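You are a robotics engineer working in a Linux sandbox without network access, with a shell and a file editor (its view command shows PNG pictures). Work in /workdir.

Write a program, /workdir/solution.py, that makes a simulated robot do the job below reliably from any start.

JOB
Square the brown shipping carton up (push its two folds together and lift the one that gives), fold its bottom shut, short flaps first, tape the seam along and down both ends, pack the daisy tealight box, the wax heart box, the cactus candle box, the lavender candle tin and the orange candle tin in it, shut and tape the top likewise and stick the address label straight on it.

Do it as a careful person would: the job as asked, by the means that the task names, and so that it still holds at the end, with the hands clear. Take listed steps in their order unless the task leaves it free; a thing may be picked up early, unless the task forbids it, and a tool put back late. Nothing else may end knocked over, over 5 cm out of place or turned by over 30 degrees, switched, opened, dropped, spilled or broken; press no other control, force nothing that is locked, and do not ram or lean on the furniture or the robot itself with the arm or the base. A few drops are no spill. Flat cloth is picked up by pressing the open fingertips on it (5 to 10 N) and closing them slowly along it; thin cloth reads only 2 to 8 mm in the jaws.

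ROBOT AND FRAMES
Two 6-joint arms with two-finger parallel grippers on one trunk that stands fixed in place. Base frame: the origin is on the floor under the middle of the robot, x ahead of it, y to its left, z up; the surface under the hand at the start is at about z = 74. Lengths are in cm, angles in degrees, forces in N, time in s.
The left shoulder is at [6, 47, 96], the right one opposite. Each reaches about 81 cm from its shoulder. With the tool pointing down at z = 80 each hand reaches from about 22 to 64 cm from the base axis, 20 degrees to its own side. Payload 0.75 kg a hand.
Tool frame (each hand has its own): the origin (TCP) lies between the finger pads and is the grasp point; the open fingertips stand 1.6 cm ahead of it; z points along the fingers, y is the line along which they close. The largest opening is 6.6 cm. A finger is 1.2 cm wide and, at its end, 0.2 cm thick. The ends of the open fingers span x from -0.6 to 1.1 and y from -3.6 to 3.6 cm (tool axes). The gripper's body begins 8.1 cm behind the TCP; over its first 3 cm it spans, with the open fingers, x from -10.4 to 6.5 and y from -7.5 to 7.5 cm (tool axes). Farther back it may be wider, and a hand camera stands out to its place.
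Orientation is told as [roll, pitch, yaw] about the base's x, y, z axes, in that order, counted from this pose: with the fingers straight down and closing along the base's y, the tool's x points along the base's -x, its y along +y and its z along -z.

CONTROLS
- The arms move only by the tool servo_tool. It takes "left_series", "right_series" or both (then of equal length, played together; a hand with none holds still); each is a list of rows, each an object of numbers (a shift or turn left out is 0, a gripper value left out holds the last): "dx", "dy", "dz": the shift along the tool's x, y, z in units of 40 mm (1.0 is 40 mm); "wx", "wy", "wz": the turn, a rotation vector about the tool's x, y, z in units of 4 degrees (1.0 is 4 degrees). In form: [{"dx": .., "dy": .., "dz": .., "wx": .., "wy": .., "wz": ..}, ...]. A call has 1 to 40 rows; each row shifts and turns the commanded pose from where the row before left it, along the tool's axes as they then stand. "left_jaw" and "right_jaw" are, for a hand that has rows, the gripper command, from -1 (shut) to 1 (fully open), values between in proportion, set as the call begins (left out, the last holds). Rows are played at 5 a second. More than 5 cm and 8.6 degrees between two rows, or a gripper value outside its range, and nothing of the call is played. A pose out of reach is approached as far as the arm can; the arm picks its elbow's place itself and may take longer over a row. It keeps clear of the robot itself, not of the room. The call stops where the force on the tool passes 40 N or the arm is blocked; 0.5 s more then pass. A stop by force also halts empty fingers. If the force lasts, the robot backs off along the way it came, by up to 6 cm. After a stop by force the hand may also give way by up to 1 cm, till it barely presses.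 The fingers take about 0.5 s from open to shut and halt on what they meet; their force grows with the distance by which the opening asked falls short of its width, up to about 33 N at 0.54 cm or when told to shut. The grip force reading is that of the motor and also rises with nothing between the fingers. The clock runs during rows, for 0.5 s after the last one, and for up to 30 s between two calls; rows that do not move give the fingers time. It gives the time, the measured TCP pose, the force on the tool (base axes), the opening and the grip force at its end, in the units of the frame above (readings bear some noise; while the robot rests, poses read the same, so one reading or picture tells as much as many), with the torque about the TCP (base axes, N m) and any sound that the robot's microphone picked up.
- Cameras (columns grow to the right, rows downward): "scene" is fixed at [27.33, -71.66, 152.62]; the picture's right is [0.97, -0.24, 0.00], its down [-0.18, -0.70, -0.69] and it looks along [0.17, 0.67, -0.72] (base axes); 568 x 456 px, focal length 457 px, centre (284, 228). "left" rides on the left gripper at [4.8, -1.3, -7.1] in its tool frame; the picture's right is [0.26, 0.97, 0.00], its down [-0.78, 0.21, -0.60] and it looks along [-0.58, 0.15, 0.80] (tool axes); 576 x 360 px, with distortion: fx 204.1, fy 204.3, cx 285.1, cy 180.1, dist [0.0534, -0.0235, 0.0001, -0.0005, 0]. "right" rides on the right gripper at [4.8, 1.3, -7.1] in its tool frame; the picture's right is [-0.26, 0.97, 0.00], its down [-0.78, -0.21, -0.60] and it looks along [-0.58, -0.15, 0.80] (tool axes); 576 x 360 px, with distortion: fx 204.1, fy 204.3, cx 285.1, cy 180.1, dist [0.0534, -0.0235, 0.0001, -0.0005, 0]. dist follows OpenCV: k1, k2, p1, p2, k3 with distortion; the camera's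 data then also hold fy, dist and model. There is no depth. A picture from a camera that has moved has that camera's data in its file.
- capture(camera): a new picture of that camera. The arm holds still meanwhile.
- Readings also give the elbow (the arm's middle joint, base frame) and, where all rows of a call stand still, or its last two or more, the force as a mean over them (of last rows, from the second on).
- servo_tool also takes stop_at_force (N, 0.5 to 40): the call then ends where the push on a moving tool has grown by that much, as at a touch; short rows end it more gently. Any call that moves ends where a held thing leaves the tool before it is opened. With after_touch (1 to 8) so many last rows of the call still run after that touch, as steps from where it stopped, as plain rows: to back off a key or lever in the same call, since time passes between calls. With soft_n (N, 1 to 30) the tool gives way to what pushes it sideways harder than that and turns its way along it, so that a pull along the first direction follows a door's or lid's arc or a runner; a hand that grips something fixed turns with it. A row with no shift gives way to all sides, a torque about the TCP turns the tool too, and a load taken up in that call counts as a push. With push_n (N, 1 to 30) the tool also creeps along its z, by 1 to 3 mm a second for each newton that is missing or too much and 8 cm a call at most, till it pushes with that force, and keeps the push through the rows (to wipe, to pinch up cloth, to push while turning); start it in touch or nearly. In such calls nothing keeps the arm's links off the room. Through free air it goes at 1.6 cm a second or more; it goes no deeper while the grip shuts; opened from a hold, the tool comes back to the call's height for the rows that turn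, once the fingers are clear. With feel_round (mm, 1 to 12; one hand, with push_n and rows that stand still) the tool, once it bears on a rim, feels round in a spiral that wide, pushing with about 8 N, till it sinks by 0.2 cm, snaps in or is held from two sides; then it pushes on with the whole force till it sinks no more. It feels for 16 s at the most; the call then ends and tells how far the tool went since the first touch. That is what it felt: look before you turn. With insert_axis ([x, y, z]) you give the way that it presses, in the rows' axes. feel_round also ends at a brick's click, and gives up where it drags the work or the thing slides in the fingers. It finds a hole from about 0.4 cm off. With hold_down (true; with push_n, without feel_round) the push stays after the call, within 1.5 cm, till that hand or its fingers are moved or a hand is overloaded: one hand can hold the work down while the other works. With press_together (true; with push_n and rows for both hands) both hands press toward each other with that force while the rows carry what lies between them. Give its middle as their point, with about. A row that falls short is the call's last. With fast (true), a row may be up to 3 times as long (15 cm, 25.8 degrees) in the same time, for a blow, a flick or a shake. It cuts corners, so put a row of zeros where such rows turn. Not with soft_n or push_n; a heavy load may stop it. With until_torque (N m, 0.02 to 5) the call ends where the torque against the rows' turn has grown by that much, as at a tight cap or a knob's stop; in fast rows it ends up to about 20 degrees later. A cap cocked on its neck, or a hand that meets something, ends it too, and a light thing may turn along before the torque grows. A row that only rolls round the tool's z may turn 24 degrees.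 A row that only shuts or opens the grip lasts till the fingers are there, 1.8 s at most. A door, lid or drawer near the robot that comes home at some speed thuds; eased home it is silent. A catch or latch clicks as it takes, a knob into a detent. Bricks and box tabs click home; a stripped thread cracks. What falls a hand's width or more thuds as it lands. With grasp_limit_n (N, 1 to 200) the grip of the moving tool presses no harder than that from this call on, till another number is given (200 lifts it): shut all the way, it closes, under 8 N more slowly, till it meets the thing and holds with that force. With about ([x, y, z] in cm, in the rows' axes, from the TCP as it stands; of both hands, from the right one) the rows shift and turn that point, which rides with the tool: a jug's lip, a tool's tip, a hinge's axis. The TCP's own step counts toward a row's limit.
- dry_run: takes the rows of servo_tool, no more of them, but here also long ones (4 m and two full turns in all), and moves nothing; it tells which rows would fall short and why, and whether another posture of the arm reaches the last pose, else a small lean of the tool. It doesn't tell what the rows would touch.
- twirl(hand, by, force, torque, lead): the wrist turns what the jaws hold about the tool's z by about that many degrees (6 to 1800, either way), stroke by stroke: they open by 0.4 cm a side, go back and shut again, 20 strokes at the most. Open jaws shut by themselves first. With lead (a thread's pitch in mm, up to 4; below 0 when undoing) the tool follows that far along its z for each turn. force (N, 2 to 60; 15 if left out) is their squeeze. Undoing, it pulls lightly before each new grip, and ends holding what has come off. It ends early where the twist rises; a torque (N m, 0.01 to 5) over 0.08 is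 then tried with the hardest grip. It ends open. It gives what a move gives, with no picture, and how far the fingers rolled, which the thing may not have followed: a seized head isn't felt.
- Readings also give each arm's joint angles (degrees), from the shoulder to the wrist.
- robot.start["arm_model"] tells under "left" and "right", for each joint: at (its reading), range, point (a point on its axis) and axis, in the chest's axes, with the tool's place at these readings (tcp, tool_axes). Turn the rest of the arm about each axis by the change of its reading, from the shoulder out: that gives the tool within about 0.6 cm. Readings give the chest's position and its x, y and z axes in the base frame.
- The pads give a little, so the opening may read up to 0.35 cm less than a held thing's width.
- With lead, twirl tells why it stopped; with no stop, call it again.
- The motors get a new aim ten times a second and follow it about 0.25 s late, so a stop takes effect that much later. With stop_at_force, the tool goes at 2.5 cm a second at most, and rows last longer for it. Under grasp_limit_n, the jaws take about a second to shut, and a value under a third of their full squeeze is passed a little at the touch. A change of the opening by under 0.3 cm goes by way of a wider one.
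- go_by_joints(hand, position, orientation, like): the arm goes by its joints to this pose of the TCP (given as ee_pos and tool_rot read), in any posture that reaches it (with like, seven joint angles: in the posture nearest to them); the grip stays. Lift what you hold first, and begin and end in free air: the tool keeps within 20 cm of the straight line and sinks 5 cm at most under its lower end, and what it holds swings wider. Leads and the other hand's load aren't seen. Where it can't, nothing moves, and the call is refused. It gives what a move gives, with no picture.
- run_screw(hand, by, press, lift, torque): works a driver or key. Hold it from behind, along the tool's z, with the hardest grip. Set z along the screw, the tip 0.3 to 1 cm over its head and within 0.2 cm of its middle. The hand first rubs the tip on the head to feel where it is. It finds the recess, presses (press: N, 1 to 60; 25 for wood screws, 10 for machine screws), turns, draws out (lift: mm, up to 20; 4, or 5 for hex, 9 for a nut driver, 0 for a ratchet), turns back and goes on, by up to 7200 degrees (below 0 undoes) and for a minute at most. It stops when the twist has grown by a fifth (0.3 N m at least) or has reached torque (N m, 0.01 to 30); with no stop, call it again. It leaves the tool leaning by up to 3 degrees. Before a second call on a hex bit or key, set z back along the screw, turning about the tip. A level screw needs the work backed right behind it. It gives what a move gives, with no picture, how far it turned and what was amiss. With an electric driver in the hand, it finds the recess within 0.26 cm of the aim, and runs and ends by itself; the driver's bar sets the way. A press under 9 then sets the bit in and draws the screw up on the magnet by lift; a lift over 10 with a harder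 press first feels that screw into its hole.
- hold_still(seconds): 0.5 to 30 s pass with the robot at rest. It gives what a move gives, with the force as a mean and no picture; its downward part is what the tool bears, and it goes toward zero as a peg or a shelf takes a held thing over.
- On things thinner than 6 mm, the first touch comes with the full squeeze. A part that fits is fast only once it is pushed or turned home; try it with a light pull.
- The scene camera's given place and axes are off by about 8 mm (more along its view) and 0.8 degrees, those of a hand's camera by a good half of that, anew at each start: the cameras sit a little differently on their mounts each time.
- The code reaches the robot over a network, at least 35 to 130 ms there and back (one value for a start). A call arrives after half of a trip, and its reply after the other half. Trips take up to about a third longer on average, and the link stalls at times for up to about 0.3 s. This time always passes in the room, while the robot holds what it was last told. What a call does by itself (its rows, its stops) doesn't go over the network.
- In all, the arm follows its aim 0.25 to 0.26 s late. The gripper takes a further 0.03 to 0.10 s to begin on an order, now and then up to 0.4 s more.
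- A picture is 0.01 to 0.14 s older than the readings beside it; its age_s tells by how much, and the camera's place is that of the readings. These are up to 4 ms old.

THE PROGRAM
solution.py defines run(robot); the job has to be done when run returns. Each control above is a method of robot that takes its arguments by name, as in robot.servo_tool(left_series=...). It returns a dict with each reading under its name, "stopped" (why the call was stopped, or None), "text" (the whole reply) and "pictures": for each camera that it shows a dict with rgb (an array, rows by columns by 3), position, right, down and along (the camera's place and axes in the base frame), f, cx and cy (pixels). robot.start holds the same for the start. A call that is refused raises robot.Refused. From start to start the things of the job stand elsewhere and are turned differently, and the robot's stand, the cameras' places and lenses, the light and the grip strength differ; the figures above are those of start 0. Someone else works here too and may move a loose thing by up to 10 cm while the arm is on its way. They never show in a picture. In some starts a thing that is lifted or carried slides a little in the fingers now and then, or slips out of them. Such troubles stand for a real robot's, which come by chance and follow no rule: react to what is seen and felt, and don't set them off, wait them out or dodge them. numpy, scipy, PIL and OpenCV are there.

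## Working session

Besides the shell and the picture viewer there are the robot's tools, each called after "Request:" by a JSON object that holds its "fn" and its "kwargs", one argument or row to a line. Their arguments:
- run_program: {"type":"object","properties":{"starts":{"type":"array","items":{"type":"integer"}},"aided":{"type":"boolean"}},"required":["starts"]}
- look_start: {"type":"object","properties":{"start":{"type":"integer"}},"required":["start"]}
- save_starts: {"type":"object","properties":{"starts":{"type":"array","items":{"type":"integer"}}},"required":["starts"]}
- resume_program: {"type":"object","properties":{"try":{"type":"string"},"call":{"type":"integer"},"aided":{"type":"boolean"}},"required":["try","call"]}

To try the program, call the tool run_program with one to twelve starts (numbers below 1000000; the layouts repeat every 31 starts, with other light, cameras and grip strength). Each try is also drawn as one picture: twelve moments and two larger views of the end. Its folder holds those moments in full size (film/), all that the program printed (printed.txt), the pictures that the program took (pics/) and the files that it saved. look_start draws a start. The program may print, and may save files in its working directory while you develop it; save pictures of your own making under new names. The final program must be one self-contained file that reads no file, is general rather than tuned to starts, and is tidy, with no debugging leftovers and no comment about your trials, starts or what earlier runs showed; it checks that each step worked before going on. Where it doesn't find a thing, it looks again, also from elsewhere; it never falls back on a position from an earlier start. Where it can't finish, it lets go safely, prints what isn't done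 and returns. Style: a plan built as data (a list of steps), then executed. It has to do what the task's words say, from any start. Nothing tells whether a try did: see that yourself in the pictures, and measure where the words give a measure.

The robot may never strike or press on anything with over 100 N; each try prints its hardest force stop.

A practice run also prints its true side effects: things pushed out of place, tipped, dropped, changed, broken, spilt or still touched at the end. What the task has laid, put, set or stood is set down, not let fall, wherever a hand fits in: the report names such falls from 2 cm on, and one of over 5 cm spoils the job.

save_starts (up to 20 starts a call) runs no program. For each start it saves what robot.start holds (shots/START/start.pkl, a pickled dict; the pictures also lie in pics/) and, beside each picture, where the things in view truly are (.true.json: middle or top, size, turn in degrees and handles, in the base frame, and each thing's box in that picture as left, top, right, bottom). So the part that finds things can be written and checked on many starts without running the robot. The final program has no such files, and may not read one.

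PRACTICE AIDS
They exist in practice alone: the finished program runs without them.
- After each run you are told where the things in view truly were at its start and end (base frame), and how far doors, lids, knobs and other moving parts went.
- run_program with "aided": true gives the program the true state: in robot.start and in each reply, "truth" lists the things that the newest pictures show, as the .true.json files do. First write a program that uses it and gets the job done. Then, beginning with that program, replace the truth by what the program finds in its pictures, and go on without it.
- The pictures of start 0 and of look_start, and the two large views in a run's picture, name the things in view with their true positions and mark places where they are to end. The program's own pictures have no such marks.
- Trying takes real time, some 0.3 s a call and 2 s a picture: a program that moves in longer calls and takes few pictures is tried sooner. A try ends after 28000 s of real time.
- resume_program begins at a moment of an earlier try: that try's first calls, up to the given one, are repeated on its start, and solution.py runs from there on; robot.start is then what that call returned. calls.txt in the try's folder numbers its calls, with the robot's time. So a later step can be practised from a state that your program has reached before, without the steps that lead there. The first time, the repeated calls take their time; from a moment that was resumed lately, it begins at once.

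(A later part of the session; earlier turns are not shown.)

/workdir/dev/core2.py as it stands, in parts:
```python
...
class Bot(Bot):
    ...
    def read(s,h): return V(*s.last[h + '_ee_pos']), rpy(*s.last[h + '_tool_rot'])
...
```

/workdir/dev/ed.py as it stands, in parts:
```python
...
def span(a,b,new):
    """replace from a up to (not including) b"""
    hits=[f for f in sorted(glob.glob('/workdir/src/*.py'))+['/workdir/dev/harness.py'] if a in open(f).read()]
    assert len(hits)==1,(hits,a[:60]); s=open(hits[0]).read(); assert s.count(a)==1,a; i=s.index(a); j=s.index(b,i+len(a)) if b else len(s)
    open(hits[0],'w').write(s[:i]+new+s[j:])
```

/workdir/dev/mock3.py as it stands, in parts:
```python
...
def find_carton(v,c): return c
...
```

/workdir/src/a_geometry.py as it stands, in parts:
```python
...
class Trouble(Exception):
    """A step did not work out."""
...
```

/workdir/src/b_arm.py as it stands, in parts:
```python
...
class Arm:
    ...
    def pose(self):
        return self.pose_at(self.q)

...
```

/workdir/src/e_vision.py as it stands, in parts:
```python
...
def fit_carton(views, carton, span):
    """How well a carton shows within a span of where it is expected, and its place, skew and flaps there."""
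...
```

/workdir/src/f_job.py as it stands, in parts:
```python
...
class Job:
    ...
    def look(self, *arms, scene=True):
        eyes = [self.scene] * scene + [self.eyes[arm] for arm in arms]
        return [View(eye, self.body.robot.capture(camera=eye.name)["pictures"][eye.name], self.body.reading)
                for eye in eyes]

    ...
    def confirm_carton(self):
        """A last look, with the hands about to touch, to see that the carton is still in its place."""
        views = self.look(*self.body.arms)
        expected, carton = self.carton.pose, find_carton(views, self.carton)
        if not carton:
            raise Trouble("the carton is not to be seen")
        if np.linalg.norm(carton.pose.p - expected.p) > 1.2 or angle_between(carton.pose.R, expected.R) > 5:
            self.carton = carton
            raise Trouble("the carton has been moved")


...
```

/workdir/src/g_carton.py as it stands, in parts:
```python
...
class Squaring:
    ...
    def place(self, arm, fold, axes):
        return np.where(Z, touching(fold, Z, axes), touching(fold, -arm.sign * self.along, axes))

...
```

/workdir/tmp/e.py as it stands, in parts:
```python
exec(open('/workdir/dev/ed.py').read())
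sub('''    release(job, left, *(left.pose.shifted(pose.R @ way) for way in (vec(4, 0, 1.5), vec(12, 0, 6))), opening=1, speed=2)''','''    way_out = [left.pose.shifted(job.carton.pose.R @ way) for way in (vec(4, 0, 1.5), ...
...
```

```bash
cd /workdir && cat src/e_vision.py
```

```text
# ---------------------------------------------------------------------------------------------------------------------
# Seeing
# ---------------------------------------------------------------------------------------------------------------------

class Eye:
    """A camera, with what has been learned about how it sits on its mount and about its colour cast."""

    def __init__(self, name, arm=None):
        self.name, self.arm = name, arm
        self.mount_error = Pose()
        self.casts = []


class View:
    """One picture, white-balanced on its brightest parts."""

    def __init__(self, eye, picture, reading):
        self.eye = eye
        self.focal = vec(picture["f"], picture.get("fy", picture["f"]))
        self.centre = vec(picture["cx"], picture["cy"]) - 0.5
        self.distortion = picture.get("dist", (0, 0))[:2]
        self.mount = Pose(picture["position"], axes_along(vec(*picture["along"]), vec(*picture["down"])))
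        if eye.arm:
            self.joints = np.delete(reading[f"{eye.name}_joint angles"], 2)
            self.mount = Arm(eye.name).pose_at(self.joints).inverse() @ self.mount
        rgb = cv2.GaussianBlur(np.float32(picture["rgb"]), (0, 0), 0.7)
        some = rgb[::4, ::4].reshape(-1, 3)
        ranked = some[np.argsort(some.min(1))]
        white = np.median(ranked[int(0.86 * len(some)):int(0.96 * len(some))], 0) + 1
        eye.casts.append(white / white.mean())
        rgb /= np.median(eye.casts, 0) * max(white.mean(), 150)
        self.hue, self.saturation, self.value = cv2.split(cv2.cvtColor(rgb, cv2.COLOR_RGB2HSV))
        dark = np.float32(self.value < 0.48)
        blueness = cv2.blur((rgb[..., 2] - rgb[..., 0]) * dark, (7, 7)) / (cv2.blur(self.value * dark, (7, 7)) + 0.02)
        self.bluish = cv2.dilate(np.uint8(blueness > 0.06), np.ones((5, 5)))
        dull = np.uint8(dark * (cv2.blur(self.saturation * self.value, (3, 3)) < 0.04) * (1 - self.bluish))
        self.hidden = cv2.dilate(cv2.morphologyEx(dull, cv2.MORPH_OPEN, np.ones((4, 4))), np.ones((5, 5)))
        self.painted, self.screens = {}, []

    def past(self, screens):
        """The same view, taking what lies behind some blocks as hidden."""
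        view = copy.copy(self)
        view.screens = screens
        return view

    def in_sight(self, points):
        eye = self.pose.p
        return ~np.any([block.pierced(eye, points, 0.98) for block in self.screens], 0)

    @property
    def pose(self):
        arm = self.eye.arm
        carrier = arm.pose_at(self.joints + arm.zero_error) if arm else Pose()
        return carrier @ self.mount @ self.eye.mount_error

    def project(self, points):
        seen = self.pose.local(points)
        flat = seen[..., :2] / np.maximum(seen[..., 2:], 0.01)
        squared = np.minimum((flat ** 2).sum(-1, keepdims=True), 3.2)
        return self.centre + self.focal * flat * (1 + self.distortion[0] * squared + self.distortion[1] * squared ** 2)

    def share_of(self, paint):
        if paint not in self.painted:
            self.painted[paint] = cv2.GaussianBlur(np.float32(paint(self)), (0, 0), 0.8)
        return self.painted[paint]

    def votes(self, paint, points):
        """1 where points show in a colour, -1 where they do not, 0 where they are hidden or out of the picture."""
        share = self.share_of(paint)
        ballot = np.where(self.hidden & (share < 0.5), 0, 2 * share - 1)
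        return sample(ballot, self.project(points), order=0) * self.in_sight(points)


def sample(image, pixels, order=1, outside=0):
    return map_coordinates(image, [pixels[..., 1], pixels[..., 0]], order=order, cval=outside)


def core_of(blocks):
    """A few points spread through the inside of blocks."""
    return np.concatenate([block.pose(lattice(*((-0.8, 0, 0.8) if half > 1.7 else (0,) for half in block.half))
                                      * block.half) for block in blocks])


def search(views, parts, spots, yaws):
    """The pose, out of all spots and yaws, at which the parts of a thing show best in their colours."""
    promise = sum(view.votes(parts[0][1], spots) for view in views)
    spots = spots[(promise > 0) | (np.arange(len(spots)) == promise.argmax())]
    scores = np.zeros((len(yaws), len(spots)))
    for blocks, paint in parts:
        points = core_of(blocks)
        for view in views:
            for score, yaw in zip(scores, yaws):
                score += view.votes(paint, spots[:, None] + points @ turn(Z, yaw).T).mean(1)
    yaw, spot = np.unravel_index(scores.argmax(), scores.shape)
    return level(*spots[spot], yaws[yaw])


@functools.lru_cache(maxsize=None)
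def edge_marks(half):
    """Points along the edges of a block, and the directions of these edges."""
    points, directions = [], []
    for axis in np.flatnonzero(np.array(half) > 0.5):
        count = int(np.clip(3 * half[axis], 2, 14))
        ticks = [np.linspace(-1, 1, 2 * count + 1)[1::2] if other == axis else SIDES for other in range(3)]
        points.append(lattice(*ticks) * half)
        directions.append(np.tile(np.eye(3)[axis], (4 * count, 1)))
    return np.concatenate(points), np.concatenate(directions)


def marks_on(blocks):
    return np.concatenate([block.pose(edge_marks(block.half)[0]) for block in blocks])


class Outline:
    """The marks on the outline of some blocks in a view, each matched with the nearby edge of their colour."""

    def __init__(self, view, blocks, paint, reach):
        self.view, camera = view, view.pose
        points = marks_on(blocks)
        directions = np.concatenate([edge_marks(block.half)[1] @ block.pose.R.T for block in blocks])
        across = unit(np.cross(directions, points - camera.p))
        probes = points + vec(-0.6, -0.03, 0.03, 0.6)[:, None, None] * across
        covered = np.any([block.pierced(camera.p, probes) for block in blocks], 0)
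        outward = 1.0 * (covered[1] & ~covered[2:].any(0)) - (covered[2] & ~covered[:2].any(0))
        pixels = view.project(points)
        index = np.flatnonzero((outward != 0) & (sample(view.hidden, pixels, 0, 1) == 0) & view.in_sight(points))
        points, pixels = points[index], pixels[index]
        normals = unit((view.project(points + 0.01 * directions[index]) - pixels)[:, ::-1] * (1, -1))
        scales = ((view.project(points + 0.01 * (outward[:, None] * across)[index]) - pixels) * normals).sum(1) * 100
        normals, scales = normals * np.sign(scales)[:, None], np.abs(scales)
        steps = np.linspace(-1, 1, 41) * np.maximum(reach * scales, 3)[:, None]
        line = pixels[:, None] + steps[..., None] * normals[:, None]
        blur = (np.maximum(steps[:, -1] / 12, 1.8)[:, None] * normals)[:, None]
        drop = sample(view.share_of(paint), line - blur) - sample(view.share_of(paint), line + blur)
        drop *= sample(view.hidden, line + blur, 0, 1) == 0
        best = (drop * (1 - 0.4 * np.abs(np.linspace(-1, 1, 41)))).argmax(1)
        peak = np.maximum(drop - 0.3, 0) * (np.abs(steps - steps[np.arange(len(best)), best, None])
                                            <= np.maximum(steps[:, -1:] / 8, 3))
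        found = peak.max(1, initial=0) > 0.1
        edges = (line * peak[..., None]).sum(1)[found] / peak.sum(1)[found, None]
        self.expected = len(index)
        self.index, self.edges, self.gauge = index[found], edges, (normals / scales[:, None])[found]

    def misfit(self, marks):
        return ((self.view.project(marks[self.index]) - self.edges) * self.gauge).sum(1)


def refine(views, model, spread, reaches=(2, 1.2, 0.7, 0.5)):
    """Fit outlines to the pictures. model(x) gives painted parts; x is thought to lie within about spread of zero.

    Returns x, its remaining uncertainty, and the share of the visible outline that was found where it should be.
    """
    x, spread = np.zeros(len(spread)), vec(*spread)
    for reach in reaches:
        outlines = [[Outline(view, blocks, paint, reach) for view in views] for blocks, paint in model(x * spread)]

        def misfit(guess):
            marks = [marks_on(blocks) for blocks, _ in model(guess * spread)]
            return np.concatenate([outline.misfit(points) for part, points in zip(outlines, marks) for outline in part])

        errors = misfit(x)
        slopes = np.array([(misfit(x + 0.01 * nudge) - errors) * 100 for nudge in np.eye(len(x))]).T
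        step = np.zeros(len(x))
        for tolerance in reach * vec(1, 0.6, 0.4, 0.3, 0.3):
            weighted = slopes.T / (1 + ((errors + slopes @ step) / tolerance) ** 2) ** 2 / 0.3 ** 2
            certainty = weighted @ slopes + np.eye(len(x))
            step = -np.linalg.solve(certainty, weighted @ errors + x)
        x = x + step
    matched = (np.abs(misfit(x)) < 0.35).sum() / max(sum(outline.expected for part in outlines for outline in part), 12)
    return x * spread, np.sqrt(np.diag(np.linalg.inv(certainty))) * spread, matched


def nudged(pose, x):
    """A pose shifted on the table by x[0] and x[1] and turned by x[2]."""
    return Pose(pose.p + (x[0], x[1], 0), turn(Z, x[2]) @ pose.R)


def around(point, span, step=1.2):
    ticks = np.arange(-span, span + 0.01, step)
    return point + lattice(ticks, ticks, (0,))


def find_thing(views, thing, spots):
    """The pose of a thing that stands near one of the spots, or None."""
    rough = search(views, thing.parts, spots, thing.yaws)
    x, doubt, matched = refine(views, lambda x: [(placed(blocks, nudged(rough, x)), paint) for blocks, paint in thing.parts],
                               (2, 2, 15 * (len(thing.yaws) > 1)))
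    pose = nudged(rough, x)
    votes = [np.array([view.votes(paint, pose(core_of(blocks))) for view in views]) for blocks, paint in thing.parts]
    shown = np.mean([(part > 0).any(0).sum() / max(part.any(0).sum(), 0.6 * part.shape[1]) for part in votes])
    log('   find', thing.name[:6], pose.p[:2].round(1), round(pose.yaw), doubt, round(matched, 2), round(shown, 2))
    return pose if matched > 0.45 and doubt[:2].max() < 0.35 and shown > 0.7 else None


def fit_carton(views, carton, span):
    """How well a carton shows within a span of where it is expected, and its place, skew and flaps there."""
    pose = carton.pose
    if span:
        parts = [(carton.at(Pose(R=pose.R)).blocks(), CARD_BROWN)]
        pose = search(views, parts, around(pose.p, span, 1.5), range(-30, 31, 6)) @ Pose(R=pose.R)
    loose = max(carton.upper + carton.lower) < 60

    def shaped(x):
        return carton.at(nudged(pose, x), skew=carton.skew + x[3], upper=tuple(carton.upper + x[4:])).resting()

    flaps = [carton.standing * (2 if angle > 85 else 5) for angle in carton.upper]
    x, doubt, matched = refine(views, lambda x: [(shaped(x).blocks(), CARD_BROWN)],
                               (2, 2, 6, 10 * (loose and carton.skew < 85), *flaps), (3, 2, 1.2, 0.7, 0.5))
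    log('   carton', span, shaped(x).pose.p[:2].round(1), round(shaped(x).pose.yaw), round(shaped(x).skew), np.round(shaped(x).upper), doubt[:2].max().round(2), round(matched, 2))
    return matched * (doubt[:2].max() < 0.3 and doubt[2] < 1.5), shaped(x)


def other_shapes(carton):
    """How else the empty carton may have come to lie or stand."""
    if max(carton.upper + carton.lower) > 20:
        return [carton.rolled(90)] if carton.taped and carton.lower == STRAIGHT else []
    heading = level(*carton.pose.p, carton.pose.yaw)
    return [Carton(heading @ Pose(R=turn(X, roll)), skew).resting()
            for roll, skews in ((-90, (88, 72, 50, 25, 0)), (0, (22, 0))) for skew in skews]


def find_carton(views, carton):
    """The carton as the views show it, or None. If it is not as expected, other places and shapes are tried."""
    fits = [fit_carton(views, carton, 0)]
    if fits[0][0] < 0.7:
        fits += [fit_carton(views, shape, 15) for shape in (carton, *other_shapes(carton))]
    matched, found = max(fits, key=lambda fit: fit[0])
    return found if matched > 0.55 else None


def find_table_edge(views, axis, inward, along):
    """Of the ticks that run inward on an axis, the one at which the bright table top begins, all along the edge."""
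    points = inward[:, None, None] * axis + along[:, None] * (X + Y - axis) + TABLE * Z
    rise = np.diff([sample(view.share_of(paper), view.project(points), outside=np.nan) for view in views], axis=1)
    return inward[np.convolve(np.nansum(np.maximum(rise, 0), (0, 2)), np.ones(3), "same").argmax()]


def find_front_edge(view):
    return find_table_edge([view], X, np.arange(12, 42, 0.25), np.arange(-45, 20, 1.5))


def calibrate(eyes, views, carton):
    """Fit the errors of cameras and arms so that all views agree on the carton; returns it and the share matched."""
    panels = carton.at(Pose(R=carton.pose.R)).blocks()
    spread = [3, 3, 5]
    for eye in eyes:
        spread += [0.45] * 3 + [0.4] * 3 + [0.8, 0.5, 0.5, 3, 3, 3, 0.8, 0.8, 0.3] if eye.arm else [0.8, 0.8, 1.2] + [0.8] * 3

    def model(x):
        rest = x[3:]
        for eye in eyes:
            eye.mount_error, rest = Pose(rest[:3], from_rotvec(rest[3:6])), rest[6:]
            if eye.arm:
                eye.arm.zero_error, eye.arm.base_error, rest = rest[:6], rest[6:9], rest[9:]
        return [(placed(panels, nudged(Pose(carton.pose.p), x)), CARD_BROWN)]

    x, _, matched = refine(views, model, spread, (4, 3, 2, 1.2, 0.7, 0.5))
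    return carton.at(nudged(carton.pose, x)), matched
```

```bash
cd /workdir && cat src/i_goods.py && cat dev/harness.py
```

```text
# ---------------------------------------------------------------------------------------------------------------------
# Packing and labelling
# ---------------------------------------------------------------------------------------------------------------------

ANY_LEAN = (0, 10, -10, 20, -20, 30, 40)


@dataclass
class Berth:
    """A good's place in the carton, and how the hand gets there between the walls."""
    landing: tuple  # x and y at which it comes down past the goods that are in already
    resting: tuple  # x and y at which it is set down
    home: tuple     # x and y to which it is then pushed
    heading: float  # toward which the fingers lean, from the carton's x
    leans: tuple    # of the fingers: the first for setting it down, any of them for picking it up


def hover_over(job, arm, thing, hover, opening):
    """Bring a hand to a pose near a thing, and measure the thing afresh from there."""
    job.body.travel(arm, hover, job.obstacles(), opening)
    views, expected = job.look(arm, scene=False), marks_on(thing.blocks())
    if not job.is_gone(thing, views):
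        thing.pose = find_thing(job.screened(views, thing), thing, around(thing.pose.p, 3.6)) or thing.pose
        if cdist(marks_on(thing.blocks()), expected).min(1).max() < 1.6:
            return
    raise Trouble(f"the {thing.name} has been moved")


def release(job, arm, *way_out, opening=WIDE, speed=8):
    job.body.set_jaws(arm, opening, 0.6)
    del job.held[arm]
    arm.load = arm.load[:0]
    job.body.move(arm, *way_out, speed=speed)
    job.body.anchor(arm)


def leaning(headings, lean):
    """Attitudes with level jaws and the fingers leaning toward the headings."""
    return turn(Z, headings) @ turn(Y, -lean) @ POINTING_DOWN


def grasp_place(good, middles, attitudes):
    return middles + good.height / 2 * Z - attitudes @ vec(0.45, 0, 0.6)


def grasp_headings(good, yaw):
    return yaw + np.arange(0, 360, max(good.yaws.stop, 15))


def grasp_ease(job, arm, good, middles, attitudes):
    """How easily a hand comes down on a good, for stacks of places of the good and attitudes of the hand."""
    places, obstacles = grasp_place(good, middles, attitudes), job.obstacles(good, TABLE_TOP)
    ease, q = job.body.ease(arm, places, attitudes, obstacles, WIDE)
    for height in (4.5, 9):
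        fit = ease > 0
        ease[fit] = np.minimum(ease[fit], job.body.ease(arm, places[fit] + height * Z, attitudes[fit], obstacles, WIDE)[0])
    return np.minimum(ease, AMPLE) - np.abs(q[:, 5]) / 600


def best_grasp(job, arm, good, leans):
    """The ease, lean and attitude of the best grasp on a good where it stands."""
    options = [(lean, axes) for lean in leans for axes in leaning(grasp_headings(good, good.pose.yaw), lean)]
    leans, attitudes = map(np.array, zip(*options))
    ease = grasp_ease(job, arm, good, good.pose.p, attitudes)
    best = (ease - np.abs(leans) / 80).argmax()
    return ease[best], leans[best], attitudes[best]


def pick_up(job, arm, good, leans):
    """Take a good off the table; returns the lean at which it is held."""
    body = job.body
    ease, lean, axes = best_grasp(job, arm, good, leans)
    log('   grasp', arm.name, good.name[:6], good.pose.p[:2].round(), round(ease, 1), lean)
    if ease < -0.5:
        raise Trouble(f"there is no room to take the {good.name}")
    hover_over(job, arm, good, Pose(grasp_place(good, good.pose.p, axes) + 9 * Z, axes), WIDE)
    axes = min(leaning(grasp_headings(good, good.pose.yaw), lean), key=lambda option: angle_between(option, arm.pose.R))
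    pose = Pose(grasp_place(good, good.pose.p, axes), axes)
    body.settle(arm, pose.shifted((good.height / 2 + 2) * Z), speed=8)
    job.confirm(good, arm)
    body.move(arm, pose, speed=2.5)
    dbg(job, ('good', good, arm, 'down', lean), False)
    if body.lag(arm)[2] > 0.8:
        raise Trouble(f"a finger has come down on the {good.name}")
    body.set_jaws(arm, 0, 0.6)
    if body.width(arm) < 3.5:
        body.set_jaws(arm, WIDE)
        raise Trouble(f"the hand has missed the {good.name}")
    job.held[arm], job.homes[good], arm.opening = good, [pose.shifted(7 * Z), pose], body.width(arm)
    corners = pose.local(marks_on(good.blocks())[::5])
    arm.load = np.c_[corners, np.full(len(corners), 0.3)]
    body.move(arm, pose.shifted(7 * Z), speed=8)
    body.anchor(arm)
    return lean


def shift_good(job, arm, good, merit):
    """Move a good to the best of the free spots on the table; merit rates stacks of middles and yaws like an ease."""
    body = job.body
    job.rest(body.other(arm))
    lean = best_grasp(job, arm, good, ANY_LEAN)[1]
    spots = lattice(np.arange(job.edge + 5, 62, 1.5), np.arange(job.left_edge - 5, -8, -1.5), (good.pose.p[2],))
    spots = spots[gap_to(job.obstacles(good, TABLE_TOP), spots[:, None], 0) > 3]
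    middles, yaws = np.repeat(spots, 24, 0), np.tile(np.arange(0, 360, 15), len(spots))
    outline = marks_on(good.bulk)[::3] @ np.swapaxes(turn(Z, yaws), 1, 2)
    room = gap_to(job.obstacles(good, TABLE_TOP), middles[:, None] + outline, 0.5)
    ease = np.minimum(room, grasp_ease(job, arm, good, middles, leaning(yaws, lean)))
    middles, yaws, ease = (values[ease >= min(ease.max(), 0.2)] for values in (middles, yaws, ease))
    worth = merit(middles, yaws)
    best = (np.minimum(ease, worth) + 0.1 * (ease + worth)).argmax()
    log('   spot', middles[best], yaws[best], ease[best].round(1), worth[best].round(1))
    axes = leaning(yaws[best], pick_up(job, arm, good, (lean,)))
    pose = Pose(grasp_place(good, middles[best], axes), axes)
    body.travel(arm, pose.shifted(6 * Z), job.obstacles(good))
    body.move(arm, pose.shifted(1.5 * Z), pose, speed=4)
    good.pose = level(*middles[best], yaws[best])
    release(job, arm, pose.shifted(9 * Z))


def hand_over(job, good, leans):
    """With the left hand, move a good to where the right hand can take it."""
    def taking(middles, yaws):
        return np.max([grasp_ease(job, job.right, good, middles, leaning(yaws + swing, max(leans)))
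                       for swing in range(0, 360, max(good.yaws.stop, 45))], 0)

    job.rest(job.left)
    shift_good(job, job.left, good, taking)
    job.rest(job.left)


def make_room(job):
    """Move aside the goods that stand where the left hand will push the flat carton, or where the carton will stand."""
    zones = [Block(place_for(job, *place), (END + 2, HALF_WIDTH + 2.5, 9)) for place in (WORKING_PLACE, PACKING_PLACE)]
    zones.append(Block(place_for(job, *PACKING_PLACE), (END + 7, HALF_WIDTH + 9, 9)))
    if job.carton.flat:
        zones += best_squaring(job).room
    for good in sorted(job.goods, key=lambda good: -good.pose.p[1]):
        def aside(middles, yaws):
            outline = middles[:, None] + marks_on(good.bulk)[::3] @ np.swapaxes(turn(Z, yaws), 1, 2)
            room = np.minimum(gap_to(zones, outline, 0), gap_to(job.obstacles(good, TABLE_TOP), outline, 1.5))
            return np.minimum(room, AMPLE) - np.abs(job.left_edge - 10 - middles[:, 1]) / 20

        if gap_to(zones, marks_on(good.blocks()), 0) < 0:
            job.rest(job.left, job.right)
            ease, arm = max(((best_grasp(job, arm, good, ANY_LEAN)[0], arm) for arm in job.body.arms),
                            key=lambda option: min(option[0], 0.5))
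            if ease > 0:
                shift_good(job, arm, good, aside)


def lower_in(job, good, berth, lean):
    """Lower the good in the right hand, which holds it at a lean, into the carton until it bears on something."""
    body, right, pose = job.body, job.right, job.carton.pose
    axes = leaning(pose.yaw + berth.heading, berth.leans[0])
    middle = TABLE + FLOOR + good.height

    def over(spot, height):
        height += 2.5 * sin(abs(lean - berth.leans[0]))
        return Pose(grasp_place(good, vec(*pose(*spot, 0)[:2], middle + height), axes), axes)

    entry = (0, 0.7 * berth.landing[1])
    body.travel(right, over(entry, 13), job.obstacles(good))
    job.confirm_carton()
    body.move(right, over(entry, 6.5), speed=8)
    body.settle(right, over(berth.landing, 4.8), 0.25)
    for spot, height in ((berth.landing, 3), (berth.resting, 2.8), (berth.resting, 1.3), (berth.resting, 0)):
        body.move(right, over(spot, height), speed=3)
        if body.lag(right)[2] > 0.8:
            break
    dbg(job, ('good', good, right, f'in {height}', 0))
    good.pose = level(*pose(*spot, 0)[:2], middle, pose.yaw + berth.heading)
    release(job, right, over(spot, height + 2.5), over(entry, 6.5), over(entry, 15),
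            opening=min(body.width(right) + 1, WIDE))


def push_home(job, good, berth):
    """If a good in the carton is off its place, push it there with the shut fingers; tells whether it was pushed.

    The fingers rise on the way, which takes weight off the good, so that it does not drag the carton along.
    """
    body, right, pose = job.body, job.right, job.carton.pose
    outline = marks_on(good.blocks()) - good.pose.p
    room = vec(HALF_LENGTH, HALF_WIDTH) - (outline @ pose.R).max(0)[:2] - 0.3
    way = (pose(*np.clip(berth.home, -room, room), 0) - good.pose.p) * (1, 1, 0)
    if np.linalg.norm(way) < 1.6:
        return False
    back = -unit(way)
    rear = vec(*good.pose.p[:2], TABLE + FLOOR) + (outline @ back).max() * back
    points = [rear + 1.2 * back + height * Z for height in (17, 10, 4, 0.5)] + [rear + way + 1.8 * Z]
    options = ATTITUDES[(ATTITUDES[:, 2, 2] < -0.7) & (ATTITUDES[..., 2] @ back < 0.1)]
    cost = angle_between(options, leaning(pose.yaw + berth.heading, berth.leans[0])) / 100
    obstacles = job.obstacles(TABLE_TOP, job.carton, good) + job.carton.blocks()[:8]
    attitudes, ease = choose_attitudes(right, [Stage(touching(point, back, options), options, obstacles, cost)
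                                               for point in points], SHUT)
    log('   push', good.name[:6], pose.local(good.pose.p)[:2], (way @ pose.R)[:2], round(ease, 1))
    if ease < -0.5:
        return False
    high, *descent, above, behind, home = (touch(point, back, axes).pose for point, axes in zip(points, attitudes))
    body.travel(right, high, job.obstacles(), SHUT)
    body.move(right, *descent, speed=8)
    body.settle(right, above, 0.3, speed=8)
    body.move(right, behind, home, above)
    body.move(right, *descent, high, speed=8)
    body.anchor(right)
    good.pose = good.pose.shifted(way)
    return True


def pack(job, index, berth):
    good = job.goods[index]
    if not job.carton.surrounds(good.pose.p):
        job.rest(job.left)
        if best_grasp(job, job.right, good, berth.leans)[0] < 0.5:
            hand_over(job, good, berth.leans)
        lower_in(job, good, berth, pick_up(job, job.right, good, berth.leans))
    for attempt in range(3):
        if not push_home(job, good, berth) and attempt:
            break
        job.find(good, job.survey_carton())
        log('   packed at', job.carton.pose.local(good.pose.p))
        dbg(job, ('good', good, job.right, 'truly', 0), False)
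        if not job.carton.surrounds(good.pose.p):
            raise Trouble(f"the {good.name} is not in the carton")
    good.pose = None
    job.wanted.remove(good)


PINCH = Pose((0.25, 0, FINGERTIP), np.c_[Z, X, Y])  # the label's axes at the fingertips, in the tool frame
PINCH_TO_MIDDLE, LABEL_DROOP = 3.9, 12
LABEL_END = vec(-4, 4.1, TOP)  # where the label's far end goes on the carton


def take_label(job):
    """Pinch the label's free end with the left hand and draw it off the feeder, unless an earlier try has done so."""
    body, left, feeder, label = job.body, job.left, job.feeder, job.label
    job.rest(job.right)
    job.face(left, feeder.pose.p, 12)
    views = job.look(left)
    if left in job.held and not find_thing(views, feeder, around(feeder.pose.p, 6)):
        return
    job.find(feeder, views)
    left.load = left.load[:0]
    swings, pitches = lattice((0, 6, -6, 12, -12, 18, -18), (35, 27, 20)).T
    options = feeder.pose.R @ turn(Z, swings) @ turn(Y, pitches) @ PINCH.R.T
    ease = np.min([left.comfort(*left.solve(feeder.pose(spot), options)) for spot in ((-5, 0, 1), (-10, 0, 10))], 0)
    axes = options[(np.minimum(ease, 1) - np.abs(swings) / 30 + pitches / 40).argmax()]

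    def pinch(x, z):
        return fingertip_at(feeder.pose(x - PINCH_TO_MIDDLE, 0, z), axes)

    body.travel(left, pinch(-3.6, 0.6), job.obstacles(), 3)
    body.settle(left, pinch(-2.8, 0.2))
    job.confirm(feeder, left)
    body.move(left, pinch(0, -0.1), speed=3)
    body.set_jaws(left, 0, 0.8)
    body.move(left, pinch(-1.1, 1), pinch(-3.1, 4), pinch(-5.1, 9), speed=3)
    body.anchor(left)
    left.load = np.array([(0, 0, 5, 4), (0, 0, 9, 4)])
    dbg(job, 'label up')
    job.held[left], job.homes[label], job.wanted = label, [pinch(-5.1, 9), pinch(0, 0.5)], []


def label_in_hand(job):
    """Picture the label over the carton; returns the change of the tool's pose that makes up for how it is pinched."""
    pinch = job.body.tool(job.left) @ PINCH
    askew = level(0, 0, 0, job.feeder.pose.yaw - (job.homes[job.label][-1] @ PINCH).yaw)

    def model(x):
        pose = pinch @ nudged(askew, x) @ Pose(R=turn(Y, LABEL_DROOP + x[3])) @ Pose(PINCH_TO_MIDDLE * X)
        return [(placed(blocks, pose), paint) for blocks, paint in job.label.parts]

    views = []
    for swerve in (0, 40, 40, 40):
        job.face(job.right, pinch(PINCH_TO_MIDDLE, 0, 0), 14, swerve)
        views += job.look(job.right, scene=not views)
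        x, doubt, matched = refine(views, model, (0.7, 0.7, 10, 8), (3, 2, 1.2, 0.7, 0.5))
        log('   label in hand', x, doubt, round(matched, 2))
        if swerve and matched > 0.35 and doubt[2] < 1.5:
            job.carton = find_carton(views, job.carton) or job.carton
            return PINCH @ (PINCH @ nudged(askew, x)).inverse()
    raise Trouble("the label is not to be seen in the hand")


def dab(job, x, height=0.0, force=0.0):
    """The waypoint at which the right hand's fingertips press on the label, some way from its far end."""
    pose = job.carton.pose
    axes = min((pose.R @ axes_along(0.7 * X - Z, side * Y) for side in SIDES),
               key=lambda option: abs(job.right.solve(pose(LABEL_END), option)[0][5]))
    return touch(pose(LABEL_END + (x, 0, height)), Z, axes, force)


def lay_label(job):
    """Lay the label along the carton beside the seam, far end first; the right hand holds it while the left lets go."""
    body, left, right = job.body, job.left, job.right

    def laying(point, pitch):
        return job.carton.pose @ fingertip_at(point, axes_along(-cos(pitch) * X - sin(pitch) * Z, Z))

    def holding(pitch, angle, height=0.0):
        return laying(LABEL_END + 9.5 * vec(cos(angle), 0, sin(angle)) + height * Z, pitch) @ amends

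    body.travel(left, laying(vec(2, 0, TOP + 11), 40), job.obstacles())
    amends = label_in_hand(job)
    pitch = max((40, 35, 30), key=lambda option: min(left.comfort_at(holding(option, option + 15, 3.2)), 0.6))
    body.settle(left, holding(pitch, pitch + 15, 3.2))
    body.travel(right, dab(job, -7, 4).pose, job.obstacles(), 4.5)
    job.confirm_carton()
    dbg(job, 'label over', False)
    body.move(left, *(holding(pitch, angle) for angle in np.linspace(pitch + 15, 4, 5)), speed=3)
    body.move(right, dab(job, 1.7, 2), dab(job, 1.7), dab(job, 1.7, force=8))
    dbg(job, 'label laid')
    way_out = [left.pose.shifted(job.carton.pose.R @ way) for way in (vec(4, 0, 1.5), vec(12, 0, 6))]
    release(job, left, *way_out, opening=1, speed=2)
    body.move(right, dab(job, 1.7, 2))
    body.anchor(right)


def press_label(job):
    """Press the label on all along, and see that it lies straight and wholly on the carton's top."""
    body, right = job.body, job.right
    body.travel(right, dab(job, 4.4, 2).pose, job.obstacles(), 4.5)
    for x in (4.4, 7.1, 9.8):
        body.move(right, dab(job, x, 1.5), dab(job, x), dab(job, x, force=8))
        body.move(right, dab(job, x, 2))
    body.anchor(right)
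    views, pose = job.survey_carton(), job.carton.pose
    seen = find_thing(views, replace(job.label, yaws=pose.yaw + np.arange(-18, 19, 6)), around(pose(0, 0, TOP), 6))
    log('   label', seen and (pose.local(seen.p), round(wrap(seen.yaw - pose.yaw, 180), 1)))
    dbg(job, ('good', job.label, job.right, 'truly', 0), False)
    if not (seen and abs(wrap(seen.yaw - pose.yaw, 180)) < 5 and job.carton.surrounds(seen(core_of(job.label.bulk))).all()):
        raise Trouble("the label does not lie straight on the top")




# ======================= development harness =======================
from scipy.optimize import least_squares
import pickle, json, os, sys, time, traceback, types
np.set_printoptions(precision=2, suppress=True, linewidth=200)
RESUME=None; UNTIL=99; FROM=None; HOOK=None; STOP_ON_TROUBLE=False
def log(*a):
    with open('log.txt','a') as f: print(*a,file=f)
class Spy:
    def __init__(s,robot): s.r=robot; s.start=robot.start; s.n=0; s.T={}; s.Refused=robot.Refused; s.note(robot.start)
    def __getstate__(s): return {k:v for k,v in s.__dict__.items() if k not in('r','start','Refused')}
    def note(s,r):
        for t in r.get('truth') or []: s.T[t['name'].replace('brown shipping ','').replace('carton ','')]=dict(t,n=s.n)
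        extra=[l[:250] for l in r.get('text','').split('\n') if l and not l.startswith(('left_','right_','clock','chest','left joints','right joints','truth','stops so far')) and l.replace('rip','').strip(' ,.')!='heard:']
        if extra and 'clock' in r and extra!=['heard: snap'] and not r.get('stopped'): log('  TEXT',s.n,extra)
        with open('rec.pkl','ab') as f: pickle.dump((s.n,{k:v for k,v in r.items() if k not in('pictures','text','arm_model')}),f)
        return r
    def servo_tool(s,**k): s.n+=1; return s.note(dict(s.r.servo_tool(**k),sent=(s.n,k)))
    def hold_still(s,**k): s.n+=1; return s.note(s.r.hold_still(**k))
    def capture(s,camera):
        s.n+=1
        r=s.note(s.r.capture(camera=camera)); p=r['pictures'][camera]; cv2.imwrite(f'c{s.n:03d}_{camera[0]}.png',p['rgb'][...,::-1])
        json.dump({k:(v.tolist() if hasattr(v,'tolist') else v) for k,v in p.items() if k!='rgb'},open(f'c{s.n:03d}_{camera[0]}.json','w')); return r
class Pk(pickle.Pickler):
    def persistent_id(s,o): return o.__name__ if isinstance(o,(type,types.FunctionType)) and globals().get(o.__name__) is o and o.__module__==Pose.__module__ else None
class Un(pickle.Unpickler):
    def persistent_load(s,n): return globals()[n]
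def mark(job,index):
    b=job.body; b.reading={k:v for k,v in b.reading.items() if k not in('pictures','truth')}
    with open(f'st{b.robot.n:03d}.pkl','wb') as f: Pk(f).dump((job,index))
    log(f'== mark {b.robot.n} t={b.reading.get("clock")} cpu={time.process_time():.0f} next {index}: {PLAN[index].what if index<len(PLAN) else "END"}')
def restore(robot,run,n):
    job,index=Un(open(f'/workdir/runs/{run}/st{n:03d}.pkl','rb')).load(); job.body.robot.r=robot; job.body.robot.Refused=robot.Refused
    for old,new in zip((job.gun,job.feeder,*job.goods),(tape_gun(),label_feeder(),*goods())): old.parts,old.bulk=new.parts,new.bulk
    for k,v in dict(held={},calibrated=True,unexplored=[],label=address_label(),wanted=[t for t in (job.feeder,*job.goods) if t not in getattr(job,'packed',[])]).items(): job.__dict__.setdefault(k,v)
    job.gun.yaws=tape_gun().yaws
    return job,index
def tcarton(job):
    """truth in the frame of the believed carton"""
    T=job.body.robot.T; n=job.body.robot.n; o=''
    if job.carton and 'carton' in T and T['carton']['n']==n:
        t=T['carton']; c=vec(*t['centre']); w=min((job.carton.wall(i).p for i in(2,3)),key=lambda p:np.linalg.norm(p-c))
        o+=f" d={((c-w)@turn(Z,job.carton.pose.yaw)).round(1)} dyaw={wrap(t['yaw']-job.carton.pose.yaw,180):.0f} tilt {t['tilt']}"
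    T={k:t for k,t in T.items() if t['n']==n}
    o+=''.join(f" {k[0]}W {T[k]['now']:.0f}" for k in('left wall','right wall') if k in T)
    for e in('bottom','top'): o+=f' {e[0].upper()}:'+','.join(f"{T[f'{k} {e} flap']['now']:.0f}" if f'{k} {e} flap' in T else '?' for k in('left','right','front','back'))
    return o
def moved(job):
    t=job.body.robot.T.get('carton'); now=np.r_[t['centre'],t['yaw']/5]; last=getattr(job,'_last',now*0)
    if np.abs(now-last).max()<.45: return ''
    job._last=now; return tcarton(job).split(' tilt')[0]
def tgun(job,guess):
    t=job.body.robot.T.get('red tape gun')
    if not t or t['n']!=job.body.robot.n: return None
    c=vec(*t['centre']); h=vec(*t['handles'][0]); f=lambda x:from_rotvec(x)@guess.R
    x=least_squares(lambda x:np.r_[(f(x)@vec(9.33,1.78,0)-(c-h))/.05,(np.degrees(np.arccos(f(x)[2,2]))-t['tilt'])/.4*(t['tilt']>5),x*.05,(x@guess.R[:,0])*.7],np.zeros(3)).x
    return Pose(h,f(x))
def dbg(job,tag,picture=True):
    b=job.body; T=b.robot.T
    if picture: b.robot.capture(camera='scene')
    o=f'#{b.robot.n} '
    if isinstance(tag,str): log(o+tag+tcarton(job),'lag',*(b.lag(a).round(1) for a in b.arms))
    elif tag[0]=='mark': log('   state'+tcarton(job)+tthings(job)*(tag[1]==2)); mark(job,tag[1])
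    elif tag[0]=='trouble':
        log(o+'!!TROUBLE',str(tag[1]).split(': the force on')[0],'/'.join(f.name for f in traceback.extract_tb(tag[1].__traceback__)[1:]),tcarton(job))
        if STOP_ON_TROUBLE: raise KeyboardInterrupt
    elif tag[0]=='tape':
        g0=b.tool(job.right)@tag[1].inverse(); g=tgun(job,g0); P=job.carton.pose
        lean=lambda g:round(atan2(-g.R[:,0]@P.R[:,0],-g.R[2,0]))
        log(o+'tape',np.round(tag[2],1) if not isinstance(tag[2],str) else tag[2],'est',P.local(g0(ROLLER)).round(1),lean(g0),*(('true',P.local(g(ROLLER)).round(1),lean(g)) if g else ()),'rips',b.heard.count('rip'),'SNAP'*('snap' in b.heard),moved(job))
    elif tag[0]=='hang':
        tool=b.tool(job.right); g=tgun(job,tool@GUN_HANG.inverse())
        if g: d=GUN_HANG.inverse()@g.inverse()@tool; log(o+'hang',d.p.round(1),to_rotvec(d.R).round(),b.reading['right_finger_force'])
    elif tag[0]=='good':
        _,good,arm,what,lean=tag; t=T.get(good.name)
        if t and t['n']==b.robot.n:
            c=vec(*t['centre']); log(o+what,good.name[:6],arm.name[0],lean,'in tool',b.tool(arm).local(c).round(1),'in carton',job.carton.pose.local(c).round(1),'yaw',round(wrap(t['yaw']-job.carton.pose.yaw,180)),'tilt',t['tilt'],'w',b.width(arm),'lag',b.lag(arm).round(1),moved(job))
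        else: log(o+what,good.name[:6],arm.name[0],lean,'unseen','w',b.width(arm),'lag',b.lag(arm).round(1))
def tthings(job):
    T=job.body.robot.T; o=''
    for th,k in [(job.gun,'red tape gun'),(job.feeder,'address label')]+[(g,g.name) for g in job.goods]:
        if th.pose and k in T:
            t=T[k]; d=vec(*(t['handles'][0] if th is job.gun else t['centre']))-th.pose.p; dy=wrap(t['yaw']-th.pose.yaw,90)*(len(th.yaws)>1)
            if np.abs(d).max()>.35 or abs(dy)>3: o+=f' {th.name[:6]} {d.round(1)} {dy:.0f}'
    return o
def run(robot):
    t0=time.time(); globals()['print']=lambda *a,**k:__import__('builtins').print(*a,**k) if k else None
    try:
        if RESUME: job,first=restore(robot,*RESUME)
        else: job,first=Job(Spy(robot)),0
        if HOOK: HOOK(job)
        undone=execute(job,PLAN[:UNTIL],first if FROM is None else FROM)
        log('FAILED '+undone[0].what if undone else 'FINISHED')
    except KeyboardInterrupt: pass
    except Exception as e: log('ABORT',repr(e),[(f.name,f.line[:70]) for f in traceback.extract_tb(e.__traceback__)[-4:]])
    log('wall',round(time.time()-t0),'cpu',round(time.process_time()))
```

```bash
cd /workdir && cat dev/ed.py && python3 - <<'E'
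exec(open('/workdir/dev/ed.py').read())
span('''        """A last look, with the hands about to touch, to see that the carton is still in its place."""''','''        if np.linalg.norm(carton.pose.p - expected.p) > 1.2''','''        """A last look, past the hands that are about to touch it, to see that the carton is still in its place."""
        views, expected = self.look(*self.body.arms), self.carton.pose
        carton = find_carton(views, self.carton)
        if not carton:
            matched, carton = fit_carton(views, self.carton, 0)
            if matched < 0.2:
                raise Trouble("the carton is not to be seen")
''')
E
grep -n "def confirm_carton" -A14 src/f_job.py; dev/b TRIES=3 UNTIL=11 "RESUME='087_start116',156"
```

```text
import glob
def sub(old,new,count=1):
    hits=[f for f in sorted(glob.glob('/workdir/src/*.py'))+['/workdir/dev/harness.py'] if old in open(f).read()]
    assert len(hits)==1,(hits,old[:60]); s=open(hits[0]).read(); assert count is None or s.count(old)==count,(s.count(old),old[:60])
    open(hits[0],'w').write(s.replace(old,new))
def span(a,b,new):
    """replace from a up to (not including) b"""
    hits=[f for f in sorted(glob.glob('/workdir/src/*.py'))+['/workdir/dev/harness.py'] if a in open(f).read()]
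    assert len(hits)==1,(hits,a[:60]); s=open(hits[0]).read(); assert s.count(a)==1,a; i=s.index(a); j=s.index(b,i+len(a)) if b else len(s)
    open(hits[0],'w').write(s[:i]+new+s[j:])
129:    def confirm_carton(self):
130-        """A last look, past the hands that are about to touch it, to see that the carton is still in its place."""
131-        views, expected = self.look(*self.body.arms), self.carton.pose
132-        carton = find_carton(views, self.carton)
133-        if not carton:
134-            matched, carton = fit_carton(views, self.carton, 0)
135-            if matched < 0.2:
136-                raise Trouble("the carton is not to be seen")
137-        if np.linalg.norm(carton.pose.p - expected.p) > 1.2 or angle_between(carton.pose.R, expected.R) > 5:
138-            self.carton = carton
139-            raise Trouble("the carton has been moved")
140-
141-
142-def spot_flat_carton(job):
143-    """Find the flat carton, its bottom flaps toward the robot, with the scene camera."""
```

Request:
{"fn": "resume_program", "kwargs": {
  "try": "087_start116",
  "call": 156,
  "aided": true
}}

```text
start 116: the program ran to its end; ended at 608 s after 131 calls; force stops 0; side effects: none; picture: runs/090_start116/film.png
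truly, at the start (base frame, cm): brown shipping carton middle [33.6, -16.0, 74.2], turned -75.0 degrees; daisy tealight box middle [36.7, 13.6, 75.2], turned 92.0 degrees; brown shipping carton inside top [29.3, -17.1, 82.8], turned -75.0 degrees; wax heart box middle [29.1, 18.8, 75.3], turned -86.0 degrees; cactus candle box middle [30.8, 4.1, 76.0], turned 165.0 degrees; lavender candle tin middle [39.9, 4.4, 75.9], turned 172.0 degrees; orange candle tin middle [51.8, 20.1, 75.9], turned 46.0 degrees; address label middle [49.1, 7.5, 81.5], turned -90.0 degrees; brown shipping carton left wall middle [32.7, -12.6, 74.9], turned to 2.0 degrees (shut 90.0, open 0.0); brown shipping carton front top flap middle [42.7, -13.5, 74.2], turned to 0.0 degrees (shut 90.0, open 0.0); brown shipping carton left top flap middle [41.4, -10.2, 74.9], turned to 0.0 degrees (shut 90.0, open 0.0); brown shipping carton back wall middle [38.1, -32.3, 75.2], turned to 178.0 degrees (shut 90.0, open 0.0); brown shipping carton back top flap middle [47.2, -29.9, 75.2], turned to 0.0 degrees (shut 90.0, open 0.0); brown shipping carton front bottom flap middle [24.6, -18.4, 74.2], turned to 0.0 degrees (shut 90.0, open 0.0); brown shipping carton left bottom flap middle [24.0, -14.9, 74.9], turned to 0.0 degrees (shut 90.0, open 0.0); brown shipping carton back bottom flap middle [29.1, -34.8, 75.2], turned to 0.0 degrees (shut 90.0, open 0.0)
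truly, at the end (base frame, cm): brown shipping carton middle [32.4, -22.4, 87.6], turned -48.0 degrees; daisy tealight box middle [36.7, 13.6, 75.2], turned 92.0 degrees; brown shipping carton inside top [38.9, -16.6, 92.1], turned -48.0 degrees; wax heart box middle [29.1, 18.8, 75.3], turned -86.0 degrees; cactus candle box middle [30.8, 4.1, 76.0], turned 165.0 degrees; lavender candle tin middle [43.3, 21.2, 75.9], turned 157.0 degrees; orange candle tin middle [51.8, 20.1, 75.9], turned 46.0 degrees; address label middle [49.1, 7.5, 81.5], turned -90.0 degrees; brown shipping carton right bottom flap middle [44.5, -22.6, 92.3], turned to 90.6 degrees (shut 90.0, open 0.0); brown shipping carton left wall middle [31.0, -7.7, 87.6], turned to 87.7 degrees (shut 90.0, open 0.0); brown shipping carton left bottom flap middle [33.8, -11.1, 92.3], turned to 90.1 degrees (shut 90.0, open 0.0); brown shipping carton right wall middle [47.2, -25.9, 87.6], turned to 87.7 degrees (shut 90.0, open 0.0); brown shipping carton front bottom flap middle [35.6, -19.5, 92.7], turned to 90.2 degrees (shut 90.0, open 0.0); brown shipping carton back bottom flap middle [42.6, -14.2, 92.7], turned to 90.3 degrees (shut 90.0, open 0.0); brown shipping carton left top flap middle [31.0, -7.7, 78.7], turned to 0.0 degrees (shut 90.0, open 0.0); brown shipping carton back wall middle [45.8, -11.3, 87.6], turned to 92.3 degrees (shut 90.0, open 0.0)
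truly, parts that move: brown shipping carton left wall turns from 90 (shut) to 0 (open) degrees: 2 at the start, 2 to 88 on the way, 87.7 at the end; brown shipping carton front top flap turns from 90 (shut) to 0 (open) degrees: 0 at the start, 0 to 3.8 on the way, 0.9 at the end; brown shipping carton left top flap turns from 90 (shut) to 0 (open) degrees: 0 at the start, 0 to 0 on the way, 0 at the end; brown shipping carton back wall turns from 90 (shut) to 0 (open) degrees: 178 at the start, 92 to 178 on the way, 92.3 at the end; brown shipping carton back top flap turns from 90 (shut) to 0 (open) degrees: 0 at the start, -3.1 to 0 on the way, -0.3 at the end; brown shipping carton front bottom flap turns from 90 (shut) to 0 (open) degrees: 0 at the start, 0 to 90.3 on the way, 90.2 at the end; brown shipping carton left bottom flap turns from 90 (shut) to 0 (open) degrees: 0 at the start, 0 to 90.4 on the way, 90.1 at the end; brown shipping carton back bottom flap turns from 90 (shut) to 0 (open) degrees: 0 at the start, 0 to 90.3 on the way, 90.3 at the end
```

```bash
cd /workdir && ls runs | tail -1; cut -c1-170 runs/$(ls runs | tail -1)/log.txt | tail -50; dev/b TRIES=3 UNTIL=11 "RESUME='087_start100',164"
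```

```text
090_start116
   find cactus [31.  4.] 72 [0.06 0.07 1.79] 0.86 1.0
   find lavend [43.5 21. ] 0 [0.04 0.04 0.  ] 0.95 1.0
   find orange [52.1 19.8] 0 [0.04 0.05 0.  ] 0.93 1.0
   carton 0 [ 39.2 -16.8] 131 0 [90. 90. 77. 72.] 0.06 0.88
   flaps [1.5 0.9] [-32, -32, -32, -32] [0, 0, 0, 0]
   carton 0 [ 39.2 -16.8] 131 0 [90. 90. 78. 74.] 0.05 0.88
#219 long before 6: 49 d=[0.4 0.1 0. ] dyaw=1 tilt 90 lW 88 B:90,91,79,79 T:0,?,2,-1 lag [-0.7 -0.1 -0.2] [ 0.2  0.1 -0.3]
#222 long shut d=[0.3 0.1 0. ] dyaw=1 tilt 90 lW 88 B:90,?,90,90 T:0,?,1,-0 lag [-0.1 -0.1  0.2] [ 0.1 -0.2  0.1]
   straddle 0.6 105.0
#227 straddled d=[0.3 0.5 0. ] dyaw=1 tilt 90 lW 88 B:90,?,90,90 T:0,?,4,-3 lag [-0.1  0.  -0. ] [0. 0. 0.]
   state d=[0.3 0.5 0. ] dyaw=1 tilt 90 lW 88 B:90,?,90,90 T:0,?,4,-3
== mark 227 t=489.2 cpu=8 next 8: tape the bottom
   gun tilt [30.  5.] 0.6
   find tape g [ 34.  -55.7] -5 [0.11 0.06 0.42] 0.96 1.0
#237 hang [-0.7  0.2 -0.4] [ 0. -3. -0.] 26.3
#238 hang [-0.7  0.2 -0.4] [-0. -3.  0.] 13.3
#239 hang [-0.6  0.2 -0.4] [ 0. -3. -0.] 26.0
   carton 0 [ 39.4 -17.4] 131 0 [90. 90. 90. 90.] 0.08 0.85
   in hand [-0.11 -0.04 -0.37 -0.17 -3.6   0.06]
#247 tape ready est [-15.1  -0.6   1. ] -58 true [-14.1  -0.2   0.8] -58 rips 0   d=[0.8 0.2 0. ] dyaw=1
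#248 tape [-12.4   0.6 -90.  -58.    4.    0.    0. ] est [-13.6  -0.7   1.5] -58 true [-12.9  -0.3   0.8] -56 rips 1  
#249 tape [-12.4   3.7 -90.  -63.    5.    2.    0. ] est [-13.   -0.4   5.4] -64 true [-12.9   0.3   3. ] -57 rips 1  
#250 tape [-11.5   6.3   0.  -32.    0.    2.5   0. ] est [-10.5  -1.5   8.4] -33 true [-10.6  -1.    7.2] -30 rips 0  
#251 tape [-11.3   5.2   0.  -22.    8.    2.    0. ] est [-10.8  -1.4   6.8] -22 true [-9.4  0.2  6.5] -24 rips 1  
#252 tape [ -8.6   5.2   0.  -15.    9.    0.7   0. ] est [-8.7 -1.1  6.7] -14 true [-7.2  0.6  6.5] -17 rips 1  
#253 tape [ -5.3   5.2   0.  -15.    9.    0.7   0. ] est [-5.6 -1.3  6.7] -14 true [-4.1  0.8  6.5] -17 rips 1  
#254 tape [ -2.    5.2   0.  -15.    9.    0.7   0. ] est [-2.3 -1.1  6.6] -14 true [-0.6  0.8  6.5] -17 rips 1  
   beside 1.7 16.0
#260 tape [  1.2   5.2   0.  -15.    9.    0.7   0. ] est [ 0.9 -1.2  6.7] -14 true [2.6 0.6 6.5] -17 rips 1  
#261 tape [  4.4   5.2   0.  -15.    9.    0.7   0. ] est [ 4.3 -1.1  6.6] -14 true [5.9 0.9 6.4] -17 rips 1  
#262 tape [  7.6   5.2   0.  -15.    9.    0.7   0. ] est [ 7.4 -0.9  6.6] -14 true [9.2 1.2 6.6] -18 rips 1  
#263 tape [ 10.6   5.2   0.  -15.    9.    0.7   0. ] est [10.3 -0.7  6.4] -14 true [12.3  1.2  6.5] -18 rips 1  
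#265 tape [12.6  1.9 90.  66.   0.   0.   0. ] est [13.7 -1.8  2.3] 66 true [14.7 -0.1  0.6] 61 rips 0  
#266 tape [12.4  1.9 90.  66.   5.   0.   0. ] est [12.7 -1.6  2.6] 68 true [14.4  0.8 -0.2] 59 rips 1  
#267 tape [12.4  1.2 90.  65.   6.5  0.7  0. ] est [12.2 -1.5  2.2] 67 true [14.5  1.6 -0.9] 57 rips 0  
#268 far wall d=[0.8 0.  0. ] dyaw=1 tilt 90 lW 88 rW 88 B:90,?,90,90 T:0,?,2,-1 lag [ 0.1  0.2 -0. ] [ 0.5 -0.7  0.4]
#269 tape [12.4  1.2 90.  50.   4.5  1.   0. ] est [11.8 -1.6  2. ] 53 true [14.7  1.8 -0.3] 43 rips 0  
#270 tape [12.4  1.2 90.  42.   4.5  1.   0. ] est [11.8 -1.5  1.9] 45 true [14.8  1.9 -0. ] 36 rips 0  
#271 tape [12.4  1.2 90.  38.   4.5  1.   0. ] est [12.  -1.6  1.9] 40 true [15.1  1.8  0.1] 31 rips 0  
#272 tape [12.4  1.2 90.  34.   4.5  1.   0. ] est [12.  -1.5  1.9] 37 true [15.2  1.7  0.2] 27 rips 0 SNAP 
   state d=[ 0.8 -0.1  0. ] dyaw=1 tilt 90 lW 88 rW 88 B:90,?,90,90 T:0,?,1,-0
== mark 274 t=581.3 cpu=11 next 9: put the tape gun back
   find tape g [ 34.3 -56.1] -3 [0.09 0.05 0.39] 0.98 1.0
   state d=[ 0.8 -0.1  0. ] dyaw=1 tilt 90 lW 88 rW 88 B:90,?,90,90 T:0,?,1,-0
== mark 281 t=599.6 cpu=12 next 10: check the bottom's tape
   carton 0 [ 39.3 -16.8] 132 0 [90. 90. 90. 90.] 0.05 0.81
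   state d=[0.4 0.2 0. ] dyaw=0 tilt 90 lW 88 rW 88 B:90,91,90,90 T:0,?,?,?
== mark 287 t=607.4 cpu=13 next 11: turn the carton upright
FINISHED
wall 244 cpu 13
```

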